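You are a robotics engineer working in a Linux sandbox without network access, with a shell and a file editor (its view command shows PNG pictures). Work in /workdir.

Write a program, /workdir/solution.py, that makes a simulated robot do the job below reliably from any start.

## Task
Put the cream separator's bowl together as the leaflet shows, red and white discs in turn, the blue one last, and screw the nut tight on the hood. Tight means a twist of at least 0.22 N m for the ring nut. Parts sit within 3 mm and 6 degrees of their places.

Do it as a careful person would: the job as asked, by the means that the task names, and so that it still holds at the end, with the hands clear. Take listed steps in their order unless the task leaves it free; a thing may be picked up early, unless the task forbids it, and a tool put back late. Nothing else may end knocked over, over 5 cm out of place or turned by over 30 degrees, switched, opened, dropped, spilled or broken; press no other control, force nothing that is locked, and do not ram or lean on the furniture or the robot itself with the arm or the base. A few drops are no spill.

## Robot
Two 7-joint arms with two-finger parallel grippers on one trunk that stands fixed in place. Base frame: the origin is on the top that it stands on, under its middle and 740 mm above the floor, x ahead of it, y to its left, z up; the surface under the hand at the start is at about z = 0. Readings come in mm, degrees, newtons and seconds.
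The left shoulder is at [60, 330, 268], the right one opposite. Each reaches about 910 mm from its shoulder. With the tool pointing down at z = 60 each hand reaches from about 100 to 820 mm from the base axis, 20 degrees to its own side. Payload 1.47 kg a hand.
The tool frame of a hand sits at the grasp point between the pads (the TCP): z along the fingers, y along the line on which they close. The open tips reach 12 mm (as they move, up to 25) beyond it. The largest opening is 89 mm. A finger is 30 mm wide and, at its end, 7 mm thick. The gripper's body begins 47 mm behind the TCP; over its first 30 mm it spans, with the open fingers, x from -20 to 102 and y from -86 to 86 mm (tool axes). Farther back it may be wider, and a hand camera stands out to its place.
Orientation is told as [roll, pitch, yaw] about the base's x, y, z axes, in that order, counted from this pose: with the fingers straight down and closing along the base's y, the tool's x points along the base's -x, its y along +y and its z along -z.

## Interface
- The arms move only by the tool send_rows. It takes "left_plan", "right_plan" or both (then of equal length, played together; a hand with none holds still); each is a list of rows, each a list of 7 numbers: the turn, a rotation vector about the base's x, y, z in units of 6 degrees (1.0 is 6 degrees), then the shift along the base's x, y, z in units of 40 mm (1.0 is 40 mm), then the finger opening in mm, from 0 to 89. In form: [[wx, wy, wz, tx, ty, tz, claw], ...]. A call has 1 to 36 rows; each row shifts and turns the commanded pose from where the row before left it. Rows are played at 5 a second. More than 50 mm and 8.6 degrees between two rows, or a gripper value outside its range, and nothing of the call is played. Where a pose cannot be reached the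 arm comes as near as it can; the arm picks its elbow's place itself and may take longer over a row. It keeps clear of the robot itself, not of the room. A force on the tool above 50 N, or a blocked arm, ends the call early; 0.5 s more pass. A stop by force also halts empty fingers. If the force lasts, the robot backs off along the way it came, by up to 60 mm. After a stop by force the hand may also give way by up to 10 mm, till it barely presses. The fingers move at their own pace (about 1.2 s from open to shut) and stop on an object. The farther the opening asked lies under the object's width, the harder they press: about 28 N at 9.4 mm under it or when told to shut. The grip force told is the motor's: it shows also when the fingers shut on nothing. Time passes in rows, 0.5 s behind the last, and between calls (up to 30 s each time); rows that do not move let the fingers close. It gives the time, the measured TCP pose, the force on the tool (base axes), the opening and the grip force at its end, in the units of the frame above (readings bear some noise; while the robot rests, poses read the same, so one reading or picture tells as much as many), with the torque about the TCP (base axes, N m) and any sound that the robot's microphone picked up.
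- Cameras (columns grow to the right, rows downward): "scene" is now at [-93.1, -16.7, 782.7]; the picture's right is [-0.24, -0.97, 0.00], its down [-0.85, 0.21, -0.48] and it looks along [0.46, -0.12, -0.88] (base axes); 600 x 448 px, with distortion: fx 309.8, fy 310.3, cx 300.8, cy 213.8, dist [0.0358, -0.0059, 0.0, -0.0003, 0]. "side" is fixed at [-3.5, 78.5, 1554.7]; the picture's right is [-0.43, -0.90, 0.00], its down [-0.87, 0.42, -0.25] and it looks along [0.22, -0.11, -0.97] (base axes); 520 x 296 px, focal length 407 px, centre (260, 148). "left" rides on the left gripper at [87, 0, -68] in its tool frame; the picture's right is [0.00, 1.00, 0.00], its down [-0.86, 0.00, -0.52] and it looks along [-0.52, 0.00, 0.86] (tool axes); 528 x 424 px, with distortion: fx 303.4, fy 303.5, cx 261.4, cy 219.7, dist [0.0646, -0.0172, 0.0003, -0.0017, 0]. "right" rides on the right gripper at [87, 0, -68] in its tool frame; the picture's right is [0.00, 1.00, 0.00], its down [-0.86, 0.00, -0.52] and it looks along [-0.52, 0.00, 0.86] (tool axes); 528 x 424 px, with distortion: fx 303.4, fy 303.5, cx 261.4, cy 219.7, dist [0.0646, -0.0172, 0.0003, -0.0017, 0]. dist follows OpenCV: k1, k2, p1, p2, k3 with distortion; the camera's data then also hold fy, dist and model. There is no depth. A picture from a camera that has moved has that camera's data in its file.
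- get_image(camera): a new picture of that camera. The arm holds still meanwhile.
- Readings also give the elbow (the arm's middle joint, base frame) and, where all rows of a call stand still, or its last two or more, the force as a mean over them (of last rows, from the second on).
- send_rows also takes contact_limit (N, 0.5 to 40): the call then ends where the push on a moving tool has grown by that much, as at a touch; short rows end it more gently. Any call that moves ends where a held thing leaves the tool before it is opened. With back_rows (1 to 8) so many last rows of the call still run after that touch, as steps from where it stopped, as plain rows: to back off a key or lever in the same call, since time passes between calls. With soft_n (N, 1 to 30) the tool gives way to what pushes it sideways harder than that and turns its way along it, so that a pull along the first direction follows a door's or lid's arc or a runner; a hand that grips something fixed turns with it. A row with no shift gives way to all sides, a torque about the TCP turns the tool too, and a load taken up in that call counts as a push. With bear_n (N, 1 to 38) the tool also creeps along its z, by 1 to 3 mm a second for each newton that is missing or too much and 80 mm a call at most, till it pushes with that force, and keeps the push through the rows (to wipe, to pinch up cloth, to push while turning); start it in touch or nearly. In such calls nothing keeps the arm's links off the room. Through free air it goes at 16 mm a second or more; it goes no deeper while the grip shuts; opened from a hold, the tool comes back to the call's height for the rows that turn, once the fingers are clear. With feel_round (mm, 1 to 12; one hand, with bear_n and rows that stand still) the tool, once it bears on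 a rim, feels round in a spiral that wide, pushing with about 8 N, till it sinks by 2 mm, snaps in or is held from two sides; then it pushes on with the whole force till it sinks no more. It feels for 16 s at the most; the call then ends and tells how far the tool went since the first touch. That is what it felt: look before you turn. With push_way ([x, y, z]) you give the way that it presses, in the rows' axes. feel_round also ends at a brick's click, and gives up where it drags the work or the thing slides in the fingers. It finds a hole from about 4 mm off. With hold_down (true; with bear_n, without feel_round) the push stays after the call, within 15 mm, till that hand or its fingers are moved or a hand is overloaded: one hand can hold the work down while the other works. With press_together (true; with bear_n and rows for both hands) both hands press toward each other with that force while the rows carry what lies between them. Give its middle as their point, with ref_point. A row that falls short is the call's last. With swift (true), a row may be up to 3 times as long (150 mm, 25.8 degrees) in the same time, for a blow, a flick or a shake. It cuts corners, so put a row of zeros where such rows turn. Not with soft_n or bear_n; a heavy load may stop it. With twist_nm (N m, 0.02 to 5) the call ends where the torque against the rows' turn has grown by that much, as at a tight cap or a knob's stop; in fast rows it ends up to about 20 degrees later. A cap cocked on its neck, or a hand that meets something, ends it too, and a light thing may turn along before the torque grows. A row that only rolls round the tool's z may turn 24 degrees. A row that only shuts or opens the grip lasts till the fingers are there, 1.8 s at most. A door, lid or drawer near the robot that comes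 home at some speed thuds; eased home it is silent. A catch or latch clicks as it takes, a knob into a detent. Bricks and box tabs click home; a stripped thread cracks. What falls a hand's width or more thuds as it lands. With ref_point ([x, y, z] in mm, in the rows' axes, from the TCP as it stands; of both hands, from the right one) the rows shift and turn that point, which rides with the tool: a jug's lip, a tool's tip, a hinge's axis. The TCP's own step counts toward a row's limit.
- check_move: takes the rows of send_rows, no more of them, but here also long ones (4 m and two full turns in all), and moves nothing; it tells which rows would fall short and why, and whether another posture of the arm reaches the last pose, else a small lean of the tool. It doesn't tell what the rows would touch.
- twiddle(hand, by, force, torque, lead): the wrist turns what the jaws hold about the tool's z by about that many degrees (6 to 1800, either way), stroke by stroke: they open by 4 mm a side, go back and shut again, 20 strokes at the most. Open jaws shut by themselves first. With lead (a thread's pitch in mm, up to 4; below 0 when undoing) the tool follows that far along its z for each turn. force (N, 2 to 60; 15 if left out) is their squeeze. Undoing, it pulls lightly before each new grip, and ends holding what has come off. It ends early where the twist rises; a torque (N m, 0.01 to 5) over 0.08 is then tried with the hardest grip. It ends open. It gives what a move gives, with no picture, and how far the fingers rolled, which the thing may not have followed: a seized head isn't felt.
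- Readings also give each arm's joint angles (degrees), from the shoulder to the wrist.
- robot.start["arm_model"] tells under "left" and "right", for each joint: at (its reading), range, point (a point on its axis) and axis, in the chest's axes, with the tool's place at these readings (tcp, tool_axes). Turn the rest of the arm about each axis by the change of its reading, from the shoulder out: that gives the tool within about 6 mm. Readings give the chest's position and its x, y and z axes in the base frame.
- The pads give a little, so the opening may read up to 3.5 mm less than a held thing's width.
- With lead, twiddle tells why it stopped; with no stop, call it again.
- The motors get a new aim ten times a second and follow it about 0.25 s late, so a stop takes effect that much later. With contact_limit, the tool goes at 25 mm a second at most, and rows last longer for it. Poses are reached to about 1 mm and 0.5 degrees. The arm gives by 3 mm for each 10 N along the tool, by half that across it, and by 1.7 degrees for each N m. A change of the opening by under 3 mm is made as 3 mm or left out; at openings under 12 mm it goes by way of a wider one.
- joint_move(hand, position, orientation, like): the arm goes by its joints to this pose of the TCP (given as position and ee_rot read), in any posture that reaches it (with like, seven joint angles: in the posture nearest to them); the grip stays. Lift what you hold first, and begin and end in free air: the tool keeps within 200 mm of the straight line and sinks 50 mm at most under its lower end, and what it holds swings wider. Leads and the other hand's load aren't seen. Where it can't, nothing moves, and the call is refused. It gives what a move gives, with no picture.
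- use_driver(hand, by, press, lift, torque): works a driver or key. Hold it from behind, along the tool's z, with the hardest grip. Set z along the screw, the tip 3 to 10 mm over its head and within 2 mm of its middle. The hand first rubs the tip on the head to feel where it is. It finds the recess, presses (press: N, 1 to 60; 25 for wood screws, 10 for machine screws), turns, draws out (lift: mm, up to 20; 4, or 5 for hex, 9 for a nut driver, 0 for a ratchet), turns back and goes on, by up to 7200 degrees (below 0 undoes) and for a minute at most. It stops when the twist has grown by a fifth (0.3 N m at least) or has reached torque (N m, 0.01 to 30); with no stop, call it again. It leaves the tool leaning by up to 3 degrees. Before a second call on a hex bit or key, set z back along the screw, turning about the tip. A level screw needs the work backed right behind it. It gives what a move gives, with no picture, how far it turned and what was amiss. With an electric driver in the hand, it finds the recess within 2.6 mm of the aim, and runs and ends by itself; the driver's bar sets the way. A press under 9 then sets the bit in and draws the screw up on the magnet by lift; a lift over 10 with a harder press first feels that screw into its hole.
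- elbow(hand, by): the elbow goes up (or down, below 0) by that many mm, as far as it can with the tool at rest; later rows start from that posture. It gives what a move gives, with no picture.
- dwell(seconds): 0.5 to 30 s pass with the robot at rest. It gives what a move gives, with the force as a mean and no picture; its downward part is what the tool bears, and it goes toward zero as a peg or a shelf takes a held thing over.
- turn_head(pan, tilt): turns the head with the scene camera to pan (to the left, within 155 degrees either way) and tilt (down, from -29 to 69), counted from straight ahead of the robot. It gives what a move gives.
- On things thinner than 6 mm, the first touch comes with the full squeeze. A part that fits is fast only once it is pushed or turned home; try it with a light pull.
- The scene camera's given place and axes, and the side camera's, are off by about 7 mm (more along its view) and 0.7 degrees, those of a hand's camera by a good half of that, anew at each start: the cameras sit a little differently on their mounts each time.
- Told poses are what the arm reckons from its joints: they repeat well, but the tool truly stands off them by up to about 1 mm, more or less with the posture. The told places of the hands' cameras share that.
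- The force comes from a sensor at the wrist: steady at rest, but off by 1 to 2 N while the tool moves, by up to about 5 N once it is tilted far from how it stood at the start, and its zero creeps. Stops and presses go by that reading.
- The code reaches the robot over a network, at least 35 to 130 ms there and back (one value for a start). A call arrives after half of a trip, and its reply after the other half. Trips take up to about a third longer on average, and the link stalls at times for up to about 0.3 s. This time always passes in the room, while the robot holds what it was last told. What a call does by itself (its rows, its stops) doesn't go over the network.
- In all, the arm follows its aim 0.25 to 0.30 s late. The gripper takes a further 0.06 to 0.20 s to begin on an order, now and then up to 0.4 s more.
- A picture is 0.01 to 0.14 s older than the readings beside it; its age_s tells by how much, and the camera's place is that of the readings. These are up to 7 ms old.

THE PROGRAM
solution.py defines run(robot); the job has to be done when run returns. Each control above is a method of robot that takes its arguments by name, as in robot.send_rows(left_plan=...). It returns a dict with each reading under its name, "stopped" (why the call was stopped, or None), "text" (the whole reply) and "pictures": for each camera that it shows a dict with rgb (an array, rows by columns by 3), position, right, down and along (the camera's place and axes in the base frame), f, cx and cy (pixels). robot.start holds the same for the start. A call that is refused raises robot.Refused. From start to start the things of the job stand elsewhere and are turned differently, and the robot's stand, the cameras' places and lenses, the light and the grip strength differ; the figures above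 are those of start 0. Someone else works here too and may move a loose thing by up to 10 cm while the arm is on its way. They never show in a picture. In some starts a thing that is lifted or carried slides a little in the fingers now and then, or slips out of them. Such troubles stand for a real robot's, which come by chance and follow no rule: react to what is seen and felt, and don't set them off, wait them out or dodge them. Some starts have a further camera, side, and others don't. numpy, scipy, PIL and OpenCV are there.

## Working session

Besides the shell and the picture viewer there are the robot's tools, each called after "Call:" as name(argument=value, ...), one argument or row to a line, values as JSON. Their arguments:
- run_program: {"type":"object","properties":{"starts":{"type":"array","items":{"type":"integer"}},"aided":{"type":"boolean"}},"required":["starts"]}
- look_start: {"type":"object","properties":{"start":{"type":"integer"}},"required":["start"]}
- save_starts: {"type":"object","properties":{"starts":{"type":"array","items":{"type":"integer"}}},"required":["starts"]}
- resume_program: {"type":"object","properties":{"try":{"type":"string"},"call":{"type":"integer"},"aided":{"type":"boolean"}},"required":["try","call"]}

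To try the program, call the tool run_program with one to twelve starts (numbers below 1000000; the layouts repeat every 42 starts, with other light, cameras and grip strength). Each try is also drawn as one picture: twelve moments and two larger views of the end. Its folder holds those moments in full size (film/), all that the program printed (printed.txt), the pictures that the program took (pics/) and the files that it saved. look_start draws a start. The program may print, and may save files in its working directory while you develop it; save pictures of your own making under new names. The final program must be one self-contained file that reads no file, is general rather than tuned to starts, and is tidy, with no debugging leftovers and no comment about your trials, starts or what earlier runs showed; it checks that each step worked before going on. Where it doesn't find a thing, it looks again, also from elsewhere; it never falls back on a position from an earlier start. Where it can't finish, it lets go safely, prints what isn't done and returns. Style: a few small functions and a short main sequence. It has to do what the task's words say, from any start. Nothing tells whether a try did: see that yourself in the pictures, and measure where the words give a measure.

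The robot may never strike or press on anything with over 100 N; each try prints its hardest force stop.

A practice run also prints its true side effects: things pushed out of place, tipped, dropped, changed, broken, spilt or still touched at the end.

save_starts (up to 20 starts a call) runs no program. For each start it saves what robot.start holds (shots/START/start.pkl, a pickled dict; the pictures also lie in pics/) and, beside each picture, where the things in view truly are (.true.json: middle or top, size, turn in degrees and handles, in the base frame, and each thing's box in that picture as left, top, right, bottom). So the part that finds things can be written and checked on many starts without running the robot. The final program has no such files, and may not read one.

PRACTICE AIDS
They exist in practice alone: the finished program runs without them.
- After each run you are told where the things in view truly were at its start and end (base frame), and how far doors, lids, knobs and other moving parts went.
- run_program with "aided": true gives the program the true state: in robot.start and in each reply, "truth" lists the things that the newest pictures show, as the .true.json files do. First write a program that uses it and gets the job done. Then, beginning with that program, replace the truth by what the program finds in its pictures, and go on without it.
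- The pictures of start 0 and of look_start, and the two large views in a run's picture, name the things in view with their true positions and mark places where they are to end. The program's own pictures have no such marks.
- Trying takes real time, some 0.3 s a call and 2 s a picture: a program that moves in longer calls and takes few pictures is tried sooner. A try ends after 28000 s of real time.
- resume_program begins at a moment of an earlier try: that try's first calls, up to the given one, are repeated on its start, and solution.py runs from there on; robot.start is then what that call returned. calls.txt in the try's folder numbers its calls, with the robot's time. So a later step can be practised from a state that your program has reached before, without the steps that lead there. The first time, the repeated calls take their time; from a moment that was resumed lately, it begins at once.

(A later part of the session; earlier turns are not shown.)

```bash
cd /workdir; ls; ls dev runs; cat dev/lib.py; cat dev/fit.py
```

```text
dev
pics
runs
shots
solution.py
start0
dev:
ba.py
ba2.py
col.py
e1.py
e2.py
e3.py
e4.py
e5.py
e6.py
e7.py
e8.py
fit.py
geo.py
lib.py
m.png
m2.png
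m3.png
mont.py
mount.py
tr.py

runs:
003_start0
004_start0
005_start0
006_start0
007_start0
008_start0
009_start0
010_start23
010_start3
import numpy as np, cv2, pickle
from scipy.spatial.transform import Rotation as Rot
DOWN = np.diag([-1.0, 1.0, -1.0])
def rot(roll=0,pitch=0,yaw=0): return Rot.from_euler('xyz',[roll,pitch,yaw],degrees=True)
class Arm:
    def __init__(s, robot, hand):
        s.r=robot; s.h=hand; s.st=robot.start; s.claw=min(89,s.st[hand+'_grip_width'])
        if s.st[hand+'_gripper_force']>5: s.claw=max(0,s.claw-10)
    @property
    def p(s): return np.array(s.st[s.h+'_position'],float)
    @property
    def R(s): return rot(*s.st[s.h+'_ee_rot'])
    def rows(s,p,R,claw=None,mm=45,deg=8):
        if claw is not None: s.claw=claw
        d=np.array(p,float)-s.p; w=(R*s.R.inv()).as_rotvec(degrees=True)
        n=int(max(1,np.ceil(np.linalg.norm(d)/mm),np.ceil(np.linalg.norm(w)/deg)))
        return [[*(w/n/6),*(d/n/40),s.claw]]*n
    def send(s,rows,**k):
        for i in range(0,len(rows),36):
            s.st=s.r.send_rows(**{s.h+'_plan':[[float(x) for x in r] for r in rows[i:i+36]]},**k)
            if s.st['stopped']: break
        return s.st
    def go(s,p,R=None,claw=None,mm=45,deg=8,**k):
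        return s.send(s.rows(p,s.R if R is None else R,claw,mm,deg),**k)
    def grip(s,c):
        s.claw=c; return s.send([[0,0,0,0,0,0,c]])
    def show(s,t=''):
        h=s.h; print(t,'t',s.st['time_s'],s.st[h+'_position'],s.st[h+'_ee_rot'],'F',s.st[h+'_ft_force'],'T',s.st[h+'_ft_torque'],'w',s.st[h+'_grip_width'],s.st[h+'_gripper_force'],(s.st['stopped'] or '')[:70])
    def pic(s,name,cam=None):
        cam=cam or s.h
        r=s.r.get_image(camera=cam); p=r['pictures'][cam]
        pickle.dump(r,open(name+'.pkl','wb'))
        return p
    def aim(s,target,dist,R):
        M=R.as_matrix()@DOWN
        along=M@np.array([-0.515,0,0.857]); c=np.array(target,float)-along*dist
        return c-M@np.array([87,0,-68.])
    def polar(s,p,rel,tilt=0,claw=None,mm=45,**k):
        if claw is not None: s.claw=claw
        S=np.array([60,330 if s.h=='left' else -330.])
        def pol(q): d=np.array(q[:2])-S; return np.array([np.hypot(*d),np.degrees(np.arctan2(d[1],d[0])),q[2]])
        e=s.st[s.h+'_ee_rot']; a=pol(s.p); b=pol(p)
        j=180+s.st[s.h+'_joint angles'][6]*(1 if s.h=='left' else -1); a=np.r_[a,j+(e[2]-a[1]-j+180)%360-180,e[1],e[0]]; b=np.r_[b,rel,tilt,0]
        def pose(c): return np.array([S[0]+c[0]*np.cos(np.radians(c[1])),S[1]+c[0]*np.sin(np.radians(c[1])),c[2]]),rot(c[5],c[4],c[1]+c[3])
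        for n in range(1,200):
            P=[pose(a+(b-a)*i/n) for i in range(n+1)]
            rows=[[*((B[1]*A[1].inv()).as_rotvec(degrees=True)/6),*((B[0]-A[0])/40),s.claw] for A,B in zip(P,P[1:])]
            r=np.array(rows)
            if np.linalg.norm(r[:,:3],axis=1).max()*6<8.3 and np.linalg.norm(r[:,3:6],axis=1).max()*40<mm: break
        return s.send(rows,**k)
    def part(s,c,hold,Q): return np.array(c,float)-Q.as_matrix()@DOWN@np.array(hold,float)
    def over(s,c,hold,pitch,yaw,z,claw=None):
        Q=rot(0,pitch,yaw); p=s.part([*c[:2],z],hold,Q); sy=330 if s.h=='left' else -330
        rel=(yaw-np.degrees(np.arctan2(p[1]-sy,p[0]-60)))%360
        if s.p[2]<p[2]-3: s.go([*s.p[:2],p[2]])
        s.polar(p,rel,pitch,claw); return Q
    def truth(s,n,name):
        r=s.r.get_image(camera=s.h); r['state']={k:v for k,v in s.st.items() if k!='truth'}; pickle.dump(r,open(n+'.pkl','wb'))
        print('   ',n,[(t['centre'],t['yaw'],t['tilt'],t['foot_top_z']) for t in r['truth'] if name in t['name'] and np.hypot(*(np.array(t['centre'][:2])-s.p[:2]))<70])
    def extra(s):
        print('      >',[l for l in s.st['text'].split('\n') if not l.startswith(('left_','right_','time_s','chest','head pan')) and 'joints allow' not in l])
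import numpy as np,cv2
from scipy.spatial.transform import Rotation as Rot
from scipy.optimize import least_squares
from geo import loadpic
class View:
    def __init__(s,pic,fix=np.zeros(6)):
        s.pic=pic; s.fix=fix
        s.lab=cv2.GaussianBlur(cv2.cvtColor(pic['rgb'].astype(np.float32)/255,cv2.COLOR_RGB2Lab),(0,0),0.7)*np.float32([1,2,2])
    def pose(s):
        p=s.pic; A=np.array([p['right'],p['down'],p['along']]).T
        return p['position']+A@s.fix[:3], A@Rot.from_rotvec(s.fix[3:],degrees=True).as_matrix()
    def project(s,X):
        p=s.pic; e,A=s.pose(); d=(X-e)@A; x=d[...,0]/d[...,2]; y=d[...,1]/d[...,2]
        k1,k2,p1,p2,k3=p.get('dist',np.zeros(5)); r2=x*x+y*y; g=1+k1*r2+k2*r2**2+k3*r2**3
        u=x*g+2*p1*x*y+p2*(r2+2*x*x); v=y*g+p1*(r2+2*y*y)+2*p2*x*y
        return np.stack([u*p['f']+p['cx'],v*p.get('fy',p['f'])+p['cy']],-1)
def inside(prof,X):
    r=np.hypot(X[...,0],X[...,1]); z=X[...,2]; c=np.zeros(r.shape,bool)
    for (r0,z0),(r1,z1) in zip(prof,np.roll(prof,-1,0)):
        if z0!=z1: c^=((z0>z)!=(z1>z))&(r<r0+(z-z0)*(r1-r0)/(z1-z0))
    return c
def outline(prof,eye,step=2.0):
    """samples: (index along profile, angle, is_circle, occluding)"""
    prof=np.array(prof,float); S=[]; rho=np.hypot(*eye[:2]); ph0=np.arctan2(eye[1],eye[0])
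    d=np.diff(prof,axis=0); N=np.c_[d[:,1],-d[:,0]]; N/=np.linalg.norm(N,axis=1)[:,None]
    for i,(r,z) in enumerate(prof):
        if r<1: continue
        ph=np.linspace(0,2*np.pi,max(24,int(2*np.pi*r/step)),endpoint=False)
        f=lambda j:(N[j,0]*(rho*np.cos(ph-ph0)-r)+N[j,1]*(eye[2]-z)>0) if 0<=j<len(N) else np.zeros(len(ph),bool)
        a,b=f(i-1),f(i)
        S+=[(i,p,1,o) for p,o,v in zip(ph,a^b,a|b) if v]
    for j,(nr,nz) in enumerate(N):
        if nr<0.05: continue
        c=(prof[j,0]-nz*(eye[2]-prof[j,1])/nr)/max(rho,1e-6)
        if abs(c)<1:
            n=int(np.linalg.norm(d[j])/step)
            S+=[(j+(k+.5)/n,ph0+sg*np.arccos(c),0,1) for k in range(n) for sg in(-1,1)]
    S=np.array(S); X,_=points(prof,S); u=eye-X; u/=np.linalg.norm(u,axis=1)[:,None]
    t=np.arange(1.5,130,1.5)
    thin=prof.copy()
    hid=inside(thin,X[:,None]+t[None,:,None]*u[:,None]+(1-S[:,2])[:,None,None]*0.1*np.c_[np.cos(S[:,1]),np.sin(S[:,1]),0*S[:,1]][:,None]).any(1)
    return S[~hid]
def points(prof,S):
    prof=np.array(prof,float); k=np.arange(len(prof))
    def at(i,ph): r=np.interp(i,k,prof[:,0]); return np.c_[r*np.cos(ph),r*np.sin(ph),np.interp(i,k,prof[:,1])]
    return at(S[:,0],S[:,1]), at(S[:,0]+0.001*(1-S[:,2]),S[:,1]+0.001*S[:,2])
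def edges(v,uv,n,reach):
    t=np.arange(-reach-1,reach+1.01,0.25); q=(uv[:,None]+t[None,:,None]*n[:,None]).astype(np.float32)
    s=cv2.remap(v.lab,q[...,0],q[...,1],cv2.INTER_CUBIC,borderMode=cv2.BORDER_REPLICATE)
    g=np.linalg.norm(s[:,4:]-s[:,:-4],axis=2); t=t[2:-2]
    pk=(g[:,1:-1]>=g[:,:-2])&(g[:,1:-1]>g[:,2:])
    sc=np.where(pk,np.sqrt(g[:,1:-1])*np.exp(-0.5*(t[1:-1]/reach)**2),0); k=sc.argmax(1)+1; i=np.arange(len(k))
    a,b,c=g[i,k-1],g[i,k],g[i,k+1]; off=t[k]+0.25*0.5*(a-c)/np.minimum(a-2*b+c,-1e-6)
    ok=(sc.max(1)>0)&(b>2.5)
    return np.where(ok,off,0),ok,b
def draw(v,uv,ok=None,sc=4,half=70,c=None):
    c=uv.mean(0) if c is None else c; x0,y0=(c-half).astype(int)
    im=cv2.warpAffine(v.pic['rgb'],np.float32([[sc,0,-x0*sc],[0,sc,-y0*sc]]),(2*half*sc,2*half*sc),flags=cv2.INTER_CUBIC)
    for k,p in enumerate(uv): cv2.circle(im,tuple(np.round((p-[x0,y0])*sc).astype(int)),1,(0,255,0) if ok is None or ok[k] else (255,0,255),-1)
    return im
```

```bash
cd /workdir; cat dev/ba2.py dev/geo.py dev/mont.py dev/tr.py; cat dev/e8.py; ls shots/0 shots/0/pics; cat shots/0/pics/000_scene.true.json | head -60
```

```text
from fit import *; from mont import mont; from lib import rot,DOWN
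import glob,pickle,os
np.set_printoptions(precision=2,suppress=True,linewidth=200)
D='../runs/006_start0/'
G=dict(dr=35,dz=0.5,cr=16,cz=21.5,ct=26,hr=12.5,bt=35,kr=11.5,kh=8.8,kt=84,kcr=15,kcz=22,kct=26,fr=44,fz=2,Hr=41.5,Hz=70,nr=19,nz=90,Ht=104,Hh=8,Nr=17,Nt=16,Nh=7.5,Ro=46,Ri=38,Rt=8,b1=48,z1=16,b2=38,z2=28,b3=30,z3=31,b4=12,z4=52,sr=7.5,sz=139,tr=4.5,tz=142)
def prof(k,g):
    g=type('g',(),g)
    return {'red':[(g.dr,g.dz),(g.cr,g.cz),(g.cr,g.ct),(g.hr,g.ct),(g.hr,20)],
    'blue':[(g.dr,g.dz),(g.cr,g.cz),(g.cr,g.bt),(g.hr,g.bt),(g.hr,20)],
    'carrier':[(g.dr,g.dz),(g.kcr,g.kcz),(g.kcr,g.kct),(g.kr,g.kct),(g.kr,g.kt),(g.kh,g.kt),(g.kh,20)],
    'hood':[(g.fr,0),(g.fr,g.fz),(g.Hr,g.fz),(g.Hr,g.Hz),(g.nr,g.nz),(g.nr,g.Ht),(g.Hh,g.Ht),(g.Hh,0)],
    'nut':[(g.Nr,0),(g.Nr,g.Nt),(g.Nh,g.Nt),(g.Nh,0)],
    'ring':[(g.Ri,0),(g.Ro,0),(g.Ro,g.Rt),(g.Ri,g.Rt),(g.Ri,0)],
    'base':[(g.b1,6),(g.b1,g.z1),(g.b2,g.z1),(g.b2,g.z2),(g.b3,g.z2),(g.b3,g.z3),(g.b4,g.z4),(g.sr,g.z4),(g.sr,g.sz),(6,g.tz),(g.tr,g.tz),(g.tr,6)]}['red' if k=='white' else k]
P=dict(base=(326,-197),hood=(434,-313),carrier=(448,-25),red=(222,-6),white=(315,-539),nut=(503,-178),ring=(162,-162),blue=(585,213))
V=[]
for f in sorted(glob.glob(D+'*_[RL]?.pkl')):
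    n=os.path.basename(f)[:-4]; r=pickle.load(open(f,'rb')); h='left' if n[-2]=='L' else 'right'; st=r['state']; p=r['pictures'][h]
    M=rot(*st[h+'_ee_rot']).as_matrix()@DOWN
    p=dict(p); print(n,p['position']-(st[h+'_position']+M@[86.5,0,-68.3]),np.degrees(M.T@p['along']-[-0.5172,0,0.8559])) if h=='left' else 0; p['position']=st[h+'_position']+M@[86.5,0,-68.3]
    V.append((n,n.split('_')[0],n[-2],View(p)))
gk=list(G); pk=list(P)
x0=np.r_[np.zeros(6),[5,0,0,0,0,0],np.ravel([P[k] for k in pk]),[G[k] for k in gk]].astype(float); x=x0.copy()
sig=np.r_[[4,4,4,.5,.5,.5]*2,[5]*16,[0.1 if k in('ct','bt','kt','Ht','Nt','Rt') else 1.5 for k in gk]]
def un(x): return {'R':x[:6],'L':x[6:12]},{k:np.r_[x[12+2*i:14+2*i],0] for i,k in enumerate(pk)},dict(zip(gk,x[28:]))
for it,reach in enumerate([8,6,4,3,3,2,2,2]):
    F,C,g=un(x); obs=[]
    for n,k,h,v in V:
        v.fix=F[h]; S=outline(prof(k,g),v.pose()[0]-C[k])
        if it<4: S=S[S[:,3]>0]
        X,X2=points(prof(k,g),S); uv=v.project(X+C[k]); t=v.project(X2+C[k])-uv; t/=np.linalg.norm(t,axis=1)[:,None]; nn=np.c_[t[:,1],-t[:,0]]
        off,ok,b=edges(v,uv,nn,reach); obs.append((S[ok],(uv+off[:,None]*nn)[ok],nn[ok]))
    def res(x,split=False):
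        F,C,g=un(x); r=[]
        for (n,k,h,v),(S,q,nn) in zip(V,obs):
            v.fix=F[h]; r.append(((v.project(points(prof(k,g),S)[0]+C[k])-q)*nn).sum(1))
        return r if split else np.concatenate(r)
    for _ in range(4):
        r=res(x); J=np.array([(res(x+e*1e-3)-r)/1e-3 for e in np.eye(len(x))]).T
        w=1/(1+(r/(reach/4))**2); s=sig.copy()
        if it<3: s[28:]=0.01
        x=x-np.linalg.solve(J.T@(J*w[:,None])+np.diag(4/s**2),J.T@(w*r)+4*(x-x0)/s**2)
    print(reach,np.median(abs(r)))
F,C,g=un(x); print(F,C,{k:round(float(v),1) for k,v in g.items()})
print({n:round(float(np.median(abs(r))),2) for (n,*_),r in zip(V,res(x,True))})
ims=[]
for n,k,h,v in V:
    if n in 'base_R1 base_L1 base_R6 red_R2 white_R2 carrier_R2 hood_R1 nut_R1 ring_R2 carrier_R1 blue_L2 white_R1':
        v.fix=F[h]; S=outline(prof(k,g),v.pose()[0]-C[k]); ims.append(draw(v,v.project(points(prof(k,g),S)[0]+C[k]),S[:,3]>0,3,85))
mont(ims,4)
import numpy as np,cv2,pickle,json
from PIL import Image
def loadpic(f):
    if f.endswith('.pkl'):
        r=pickle.load(open(f,'rb'))
        return list(r['pictures'].values())[0] if 'pictures' in r else r
    p=json.load(open(f[:-4]+'.json')); p={k:(np.array(v) if isinstance(v,list) else v) for k,v in p.items()}
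    p['rgb']=np.array(Image.open(f).convert('RGB')); return p
def project(p,X):
    X=np.asarray(X,float); d=X-p['position']; z=d@p['along']; x=d@p['right']/z; y=d@p['down']/z
    k1,k2,p1,p2,k3=p.get('dist',np.zeros(5)); r2=x*x+y*y; g=1+k1*r2+k2*r2**2+k3*r2**3
    u=x*g+2*p1*x*y+p2*(r2+2*x*x); v=y*g+p1*(r2+2*y*y)+2*p2*x*y
    return np.stack([u*p['f']+p['cx'],v*p.get('fy',p['f'])+p['cy']],-1)
def rect(p,O,U,V,ur,vr,s=5,grid=10):
    u=np.arange(ur[0],ur[1],1/s); v=np.arange(vr[1],vr[0],-1/s)
    X=np.array(O,float)+u[None,:,None]*np.array(U,float)+v[:,None,None]*np.array(V,float)
    m=project(p,X).astype(np.float32); im=cv2.remap(p['rgb'],m[...,0],m[...,1],cv2.INTER_CUBIC)
    im=(255*(im/255.)**0.7).astype(np.uint8); o=im.copy()
    for a in range(int(np.ceil(ur[0]/grid))*grid,ur[1],grid):
        x=int((a-ur[0])*s); cv2.line(o,(x,0),(x,im.shape[0]),(0,255,255),1)
    for a in range(int(np.ceil(vr[0]/grid))*grid,vr[1],grid):
        y=int((vr[1]-a)*s); cv2.line(o,(0,y),(im.shape[1],y),(0,255,255),1)
    im=cv2.addWeighted(im,.75,o,.25,0)
    for a in range(int(np.ceil(ur[0]/grid))*grid,ur[1],grid): cv2.putText(im,str(a),(int((a-ur[0])*s),12),0,.4,(255,255,0),1)
    for a in range(int(np.ceil(vr[0]/grid))*grid,vr[1],grid): cv2.putText(im,str(a),(0,int((vr[1]-a)*s)),0,.4,(255,255,0),1)
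    return im
def side(p,c,ur,vr,s=5):
    d=np.array([*c,0])-p['position']; d[2]=0; d/=np.linalg.norm(d)
    return rect(p,[*c,0],[d[1],-d[0],0],[0,0,1],ur,vr,s)
import sys,pickle,numpy as np,cv2
from PIL import Image
def load(f):
    if f.endswith('.pkl'):
        r=pickle.load(open(f,'rb'))
        if 'pictures' in r: r=list(r['pictures'].values())[0]
        return r['rgb']
    return np.array(Image.open(f).convert('RGB'))
def mont(ims,cols,out='/workdir/dev/m.png',scale=1):
    ims=[cv2.resize(i,None,fx=scale,fy=scale,interpolation=cv2.INTER_CUBIC if scale>1 else cv2.INTER_AREA) for i in ims]
    h=max(i.shape[0] for i in ims); w=max(i.shape[1] for i in ims)
    rows=(len(ims)+cols-1)//cols
    W=np.zeros((rows*h,cols*w,3),np.uint8)
    for k,i in enumerate(ims): W[k//cols*h:k//cols*h+i.shape[0],k%cols*w:k%cols*w+i.shape[1]]=i
    Image.fromarray(W).save(out)
if __name__=='__main__':
    mont([load(f) for f in sys.argv[4:]],int(sys.argv[2]),sys.argv[1],float(sys.argv[3]))
import json,glob,pickle
def truth(s):
    d={}
    for f in glob.glob(f'/workdir/shots/{s}/pics/*.true.json'):
        j=json.load(open(f))
        for t in j['things']:
            d[(t['name'],tuple(t.get('centre',t.get('top'))))]=t
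    return list(d.values())
if __name__=='__main__':
  for s in range(30):
    T=truth(s); st=pickle.load(open(f'/workdir/shots/{s}/start.pkl','rb'))
    print(s,list(st['pictures']),st['left_position'],st['right_position'],st['head pan, tilt'],st['chest position'])
    print('   ',' '.join(f"{t['name'].split()[0][:4]}{t['name'].split()[-1][0]}({t['centre'][0]:.0f},{t['centre'][1]:.0f})" for t in sorted(T,key=lambda t:t['name'])))
  import collections
  c=collections.Counter()
  for s in range(30):
    for t in truth(s): c[(t['name'],tuple(t['size']),t['tilt'],tuple(t['foot_top_z']))]+=1
  for k in sorted(c): print(k,c[k])
def run(robot):
    L=Arm(robot,'left'); R=Arm(robot,'right')
    def at(A,az,n=None):
        sg=1 if A.h=='left' else -1; a=np.radians(az*sg)
        A.polar([60+430*np.cos(a),330*sg+430*np.sin(a),380],180-90*sg,25); print(n,A.p,A.st[A.h+'_joint angles'],A.st[A.h+'_elbow']); A.extra()
        if n:
            r=robot.get_image(camera=A.h); r['state']={k:v for k,v in A.st.items() if k!='truth'}; pickle.dump(r,open(n+'.pkl','wb'))
    at(L,60,'sv_L0'); at(R,60,'sv_R0'); R.pic('sv_S0','scene')
    at(L,5,'sv_L1'); at(L,-45,'sv_L2'); at(L,60); at(R,5,'sv_R1'); at(R,-45,'sv_R2')
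shots/0:
pics
start.pkl

shots/0/pics:
000_left.json
000_left.png
000_left.true.json
000_right.json
000_right.png
000_right.true.json
000_scene.json
000_scene.png
000_scene.true.json
000_side.json
000_side.png
000_side.true.json
{"time_s": 0.0, "things": [{"name": "sealing ring", "centre": [162.0, -162.0, 4.0], "size": [93.0, 93.0, 8.0], "yaw": -108.0, "tilt": 0, "foot_top_z": [0.0, 8.0], "box": [312, 248, 348, 282]}, {"name": "disc carrier", "centre": [448.0, -25.0, 42.0], "size": [74.0, 70.0, 84.0], "yaw": -82.0, "tilt": 0, "foot_top_z": [0.0, 84.0], "box": [248, 167, 272, 197]}, {"name": "ribbed disc", "centre": [222.0, -6.0, 13.0], "size": [74.0, 70.0, 26.0], "yaw": -114.0, "tilt": 0, "foot_top_z": [0.0, 26.0], "box": [254, 244, 281, 270]}, {"name": "smooth disc", "centre": [135.0, -455.0, 13.0], "size": [74.0, 70.0, 26.0], "yaw": 30.0, "tilt": 0, "foot_top_z": [0.0, 26.0]}, {"name": "ribbed disc", "centre": [286.0, -374.0, 13.0], "size": [74.0, 70.0, 26.0], "yaw": 72.0, "tilt": 0, "foot_top_z": [0.0, 26.0], "box": [375, 198, 401, 220]}, {"name": "smooth disc", "centre": [421.0, 179.0, 13.0], "size": [74.0, 70.0, 26.0], "yaw": 148.0, "tilt": 0, "foot_top_z": [0.0, 26.0], "box": [179, 197, 205, 219]}, {"name": "ribbed disc", "centre": [278.0, 112.0, 13.0], "size": [74.0, 70.0, 26.0], "yaw": -128.0, "tilt": 0, "foot_top_z": [0.0, 26.0], "box": [207, 235, 235, 260]}, {"name": "smooth disc", "centre": [315.0, -539.0, 13.0], "size": [74.0, 70.0, 26.0], "yaw": -64.0, "tilt": 0, "foot_top_z": [0.0, 26.0], "box": [423, 180, 448, 201]}, {"name": "cream disc", "centre": [585.0, 213.0, 18.0], "size": [74.0, 70.0, 35.0], "yaw": -146.0, "tilt": 0, "foot_top_z": [0.0, 35.0], "box": [165, 155, 189, 176]}, {"name": "bowl hood", "centre": [434.0, -313.0, 52.0], "size": [88.0, 88.0, 104.0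], "yaw": 82.0, "tilt": 0, "foot_top_z": [0.0, 104.0], "box": [338, 145, 370, 185]}, {"name": "ring nut", "centre": [503.0, -178.0, 8.0], "size": [36.0, 34.0, 16.0], "yaw": 122.0, "tilt": 0, "foot_top_z": [0.0, 16.0], "box": [299, 156, 311, 168]}, {"name": "separator leaflet", "centre": [648.0, -210.0, 133.0], "size": [420.0, 193.0, 265.0], "yaw": -88.0, "tilt": 0, "foot_top_z": [0.0, 265.0], "box": [222, 35, 372, 163]}]}
```

```bash
cd /workdir/dev; python3 mont.py m.png 4 0.75 $(for s in 0 1 2 3 4 5 6 7 8 9 10 11; do echo ../shots/$s/pics/000_scene.png; done); python3 tr.py | head -60
```

```text
0 ['scene', 'right', 'left', 'side'] [388.1, 50.2, 302.7] [309.4, -239.1, 420.9] [-14.0, 61.4] [-0.1, 0.1, 268.0]
    bowlh(434,-313) cread(585,213) discc(448,-25) ribbd(222,-6) ribbd(286,-374) ribbd(278,112) ringn(503,-178) sealr(162,-162) sepal(648,-210) smood(135,-455) smood(421,179) smood(315,-539)
1 ['scene', 'right', 'left', 'side'] [371.7, 275.9, 362.1] [387.4, -54.6, 332.0] [-11.5, 62.1] [0.0, -0.0, 268.0]
    bowlh(278,-466) cread(455,361) discc(350,20) ribbd(312,177) ribbd(451,15) ribbd(292,319) ringn(99,-178) sealr(205,17) sepal(643,-90) smood(465,-314) smood(556,266) smood(286,-259)
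2 ['scene', 'right', 'left', 'side'] [366.4, 138.0, 410.2] [350.8, -174.2, 408.3] [-3.8, 66.4] [-0.0, 0.1, 267.9]
    bowlh(346,-205) cread(367,289) discc(365,96) ribbd(255,147) ribbd(417,-333) ribbd(136,174) ringn(321,-363) sealr(145,-4) sepal(578,-94) smood(212,-174) smood(501,253) smood(44,-167)
3 ['scene', 'right', 'left', 'side'] [433.0, 506.0, 359.5] [391.9, 15.0, 375.7] [14.8, 62.6] [-0.1, 0.0, 268.1]
    bowlh(387,-96) cread(391,388) discc(249,-84) ribbd(443,506) ribbd(366,-269) ribbd(235,364) ringn(158,-217) sealr(141,94) sepal(578,78) smood(389,51) smood(270,513) smood(270,-229)
4 ['scene', 'right', 'left', 'side'] [389.3, 40.5, 303.0] [432.0, -450.5, 388.8] [-11.3, 63.6] [0.1, -0.0, 268.0]
    bowlh(551,-208) cread(247,172) discc(428,-79) ribbd(198,-19) ribbd(695,-243) ribbd(56,106) ringn(372,-316) sealr(140,-230) sepal(571,43) smood(449,-356) smood(102,-76) smood(781,-446)
5 ['scene', 'right', 'left', 'side'] [344.5, 185.9, 405.9] [365.7, -138.4, 338.8] [-10.4, 57.7] [-0.2, 0.1, 268.0]
    bowlh(547,-352) cread(476,280) discc(467,-78) ribbd(196,-48) ribbd(281,-287) ribbd(347,252) ringn(416,-186) sealr(233,78) sepal(645,-46) smood(220,-457) smood(385,44) smood(381,-435)
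6 ['scene', 'right', 'left', 'side'] [289.0, 415.4, 403.3] [462.0, 28.9, 326.2] [7.5, 57.8] [-0.1, -0.0, 268.2]
    bowlh(401,-220) cread(678,406) discc(434,229) ribbd(209,401) ribbd(248,-337) ribbd(305,523) ringn(442,70) sealr(203,257) sepal(646,56) smood(404,-100) smood(450,365) smood(537,-232)
7 ['scene', 'right', 'left', 'side'] [317.6, 38.7, 372.3] [334.6, -319.7, 395.6] [-25.9, 59.1] [0.1, -0.0, 268.1]
    bowlh(426,-75) cread(466,166) discc(210,-182) ribbd(140,-28) ribbd(493,-507) ribbd(203,144) ringn(359,-359) sealr(270,-55) smood(218,-315) smood(328,85) smood(357,-670)
8 ['scene', 'right', 'left', 'side'] [461.7, 31.6, 384.8] [338.2, -316.2, 408.7] [-19.7, 60.4] [0.1, -0.0, 268.0]
    bowlh(333,-642) cread(406,101) discc(474,-183) ribbd(216,151) ribbd(502,-528) ribbd(398,-56) ringn(429,-356) sealr(163,-126) sepal(649,-221) smood(331,-428) smood(436,304) smood(219,-286)
9 ['scene', 'right', 'left', 'side'] [378.3, 100.3, 398.1] [336.8, -199.0, 423.0] [-15.9, 62.5] [-0.2, 0.0, 268.1]
    bowlh(419,-391) cread(527,61) discc(377,-48) ribbd(365,105) ribbd(452,-255) ribbd(492,222) ringn(227,-253) sealr(239,158) sepal(633,-221) smood(225,-470) smood(113,-82) smood(501,-649)
10 ['scene', 'right', 'left', 'side'] [448.4, 471.3, 349.7] [391.4, -1.3, 422.3] [4.6, 61.6] [-0.0, -0.0, 267.9]
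    bowlh(257,-242) cread(504,402) discc(485,96) ribbd(367,297) ribbd(487,-307) ribbd(352,457) ringn(310,154) sealr(183,-49) sepal(655,-14) smood(388,-454) smood(491,208) smood(442,-107)
11 ['scene', 'right', 'left', 'side'] [391.5, -0.4, 419.0] [298.4, -253.9, 431.0] [-16.8, 62.9] [-0.0, 0.2, 267.8]
    bowlh(405,-223) cread(318,75) discc(397,-43) ribbd(108,145) ribbd(508,-510) ribbd(423,270) ringn(185,-433) sealr(102,-171) sepal(575,-40) smood(233,-289) smood(276,-34) smood(355,-609)
12 ['scene', 'right', 'left', 'side'] [455.7, 79.8, 398.8] [372.5, -274.7, 342.9] [-12.4, 61.5] [0.1, 0.2, 268.2]
    bowlh(467,-299) cread(309,187) discc(317,-48) ribbd(128,-62) ribbd(697,-276) ribbd(277,68) ringn(342,-326) sealr(194,-184) sepal(557,33) smood(549,-464) smood(124,187) smood(828,-452)
13 ['scene', 'right', 'left', 'side'] [376.0, 460.9, 401.5] [318.8, 27.9, 388.0] [10.4, 63.6] [-0.1, 0.1, 268.2]
    bowlh(442,-390) cread(200,576) discc(460,111) ribbd(335,290) ribbd(318,-227) ribbd(460,555) ringn(333,-63) sealr(221,186) sepal(623,3) smood(154,-232) smood(407,409) smood(167,-107)
14 ['scene', 'right', 'left', 'side'] [461.9, -22.8, 357.2] [373.5, -506.1, 427.4] [-10.3, 64.6] [-0.1, 0.0, 268.1]
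    bowlh(571,-345) cread(106,-92) discc(470,-141) ribbd(201,128) ribbd(445,-510) ribbd(7,157) ringn(352,-35) sealr(279,-296) sepal(579,17) smood(429,-312) smood(284,-121) smood(745,-439)
15 ['scene', 'right', 'left', 'side'] [316.6, -47.6, 382.2] [308.0, -435.6, 402.8] [-21.8, 58.1] [0.0, -0.0, 268.0]
    bowlh(351,-522) cread(202,-77) discc(438,-210) ribbd(310,23) ribbd(411,-410) ribbd(451,-79) ringn(422,-316) sealr(175,-277) smood(219,-479) smood(447,75) smood(512,-606)
16 ['scene', 'right', 'left', 'side'] [382.4, 86.3, 394.2] [356.6, -161.9, 379.6] [-8.0, 62.7] [-0.1, 0.0, 268.0]
    bowlh(219,-432) cread(475,266) discc(410,7) ribbd(117,150) ribbd(547,-496) ribbd(364,175) ringn(247,-164) sealr(157,-8) sepal(626,-18) smood(396,-262) smood(359,351) smood(524,-307)
17 ['scene', 'right', 'left', 'side'] [352.0, 170.0, 328.9] [363.3, -146.1, 411.8] [-3.6, 61.9] [-0.1, 0.1, 268.1]
    bowlh(184,-273) cread(412,382) discc(444,25) ribbd(204,-57) ribbd(372,-423) ribbd(404,196) ringn(310,-3) sealr(280,138) sepal(633,-196) smood(186,-395) smood(440,-162) smood(346,-277)
18 ['scene', 'right', 'left', 'side'] [428.5, 477.7, 414.4] [317.4, 45.5, 393.3] [6.5, 62.1] [-0.0, -0.0, 268.0]
    bowlh(357,229) cread(418,391) discc(571,501) ribbd(269,352) ribbd(412,-188) ribbd(273,493) ringn(320,-98) sealr(130,116) smood(194,-138) smood(431,24) smood(194,-278)
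19 ['scene', 'right', 'left', 'side'] [382.0, 83.7, 355.7] [322.2, -223.2, 384.0] [-16.9, 63.0] [0.1, -0.0, 268.1]
    bowlh(358,-283) cread(454,297) discc(400,-30) ribbd(285,13) ribbd(256,-446) ribbd(264,161) ringn(421,-135) sealr(161,-87) sepal(589,-248) smood(209,-299) smood(511,115) smood(260,-609)
20 ['scene', 'right', 'left', 'side'] [390.8, 15.4, 419.8] [352.3, -300.3, 327.0] [-11.6, 62.7] [0.1, 0.1, 268.0]
    bowlh(448,-510) cread(470,67) discc(427,-41) ribbd(219,101) ribbd(210,-386) ribbd(359,137) ringn(450,-382) sealr(139,-177) sepal(625,-189) smood(452,-240) smood(575,205) smood(337,-321)
21 ['scene', 'right', 'left', 'side'] [385.1, 497.9, 341.1] [391.0, 15.2, 372.6] [16.4, 59.4] [-0.1, -0.2, 267.9]
    bowlh(468,57) cread(376,241) discc(520,475) ribbd(296,366) ribbd(189,-79) ribbd(278,522) ringn(330,-9) sealr(224,212) sepal(652,139) smood(300,-212) smood(416,381) smood(405,-234)
22 ['scene', 'right', 'left', 'side'] [388.0, 52.2, 303.0] [380.3, -264.0, 323.2] [-17.6, 58.6] [0.0, 0.1, 267.9]
    bowlh(389,-346) cread(531,74) discc(459,-225) ribbd(271,120) ribbd(472,-503) ribbd(598,238) ringn(251,-396) sealr(251,-57) sepal(624,-200) smood(342,228) smood(387,-647)
23 ['scene', 'right', 'left', 'side'] [318.5, 32.6, 391.9] [349.2, -303.2, 327.0] [-13.7, 61.0] [0.1, 0.0, 267.9]
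    bowlh(559,-193) cread(377,149) discc(302,-57) ribbd(68,-154) ribbd(749,-334) ribbd(91,102) ringn(473,-267) sealr(261,-261) smood(386,-499) smood(477,-115) smood(553,-567)
24 ['scene', 'right', 'left', 'side'] [358.6, 156.1, 359.5] [381.0, -92.7, 364.9] [-6.6, 64.7] [0.0, 0.0, 268.2]
    bowlh(379,-524) cread(408,396) discc(144,181) ribbd(470,197) ribbd(351,-390) ribbd(266,353) ringn(263,-252) sealr(121,-102) sepal(495,-91) smood(177,-279) smood(259,103) smood(231,-399)
25 ['scene', 'right', 'left', 'side'] [387.9, 522.1, 394.8] [390.2, 33.6, 329.7] [10.8, 57.8] [0.1, -0.1, 268.1]
    bowlh(305,-170) cread(543,546) discc(265,351) ribbd(222,486) ribbd(442,-277) ribbd(299,629) ringn(368,-82) sealr(291,227) sepal(641,-7) smood(424,-7) smood(601,284) smood(261,-383)
26 ['scene', 'right', 'left', 'side'] [381.5, 88.0, 362.4] [357.2, -293.9, 386.3] [-23.1, 62.5] [0.0, 0.2, 268.0]
    bowlh(180,-624) cread(244,146) discc(374,49) ribbd(504,139) ribbd(394,-502) ribbd(385,225) ringn(484,-250) sealr(296,-95) sepal(654,-211) smood(242,-402) smood(452,-145) smood(346,-628)
27 ['scene', 'right', 'left', 'side'] [352.0, 171.1, 376.8] [343.8, -187.5, 383.2] [-12.7, 62.1] [0.0, 0.2, 268.2]
    bowlh(419,-300) cread(528,202) discc(458,-171) ribbd(289,115) ribbd(111,-186) ribbd(348,282) ringn(311,-292) sealr(271,-47) sepal(659,-180) smood(424,-517) smood(403,29) smood(281,-453)
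28 ['scene', 'right', 'left', 'side'] [332.5, 207.4, 385.8] [380.6, -93.4, 326.4] [-10.8, 62.7] [-0.2, -0.1, 268.0]
    bowlh(413,-445) cread(521,345) discc(353,56) ribbd(392,180) ribbd(238,-234) ribbd(175,153) ringn(395,-218) sealr(166,16) sepal(616,-180) smood(166,-399) smood(597,163) smood(283,-557)
29 ['scene', 'right', 'left', 'side'] [372.1, 275.9, 392.6] [374.6, -116.7, 405.7] [2.4, 62.5] [-0.1, -0.2, 267.9]
    bowlh(444,-139) cread(454,414) discc(466,97) ribbd(297,149) ribbd(468,-365) ribbd(282,458) ringn(342,-275) sealr(165,63) sepal(638,54) smood(258,-263) smood(409,303) smood(198,-452)
```

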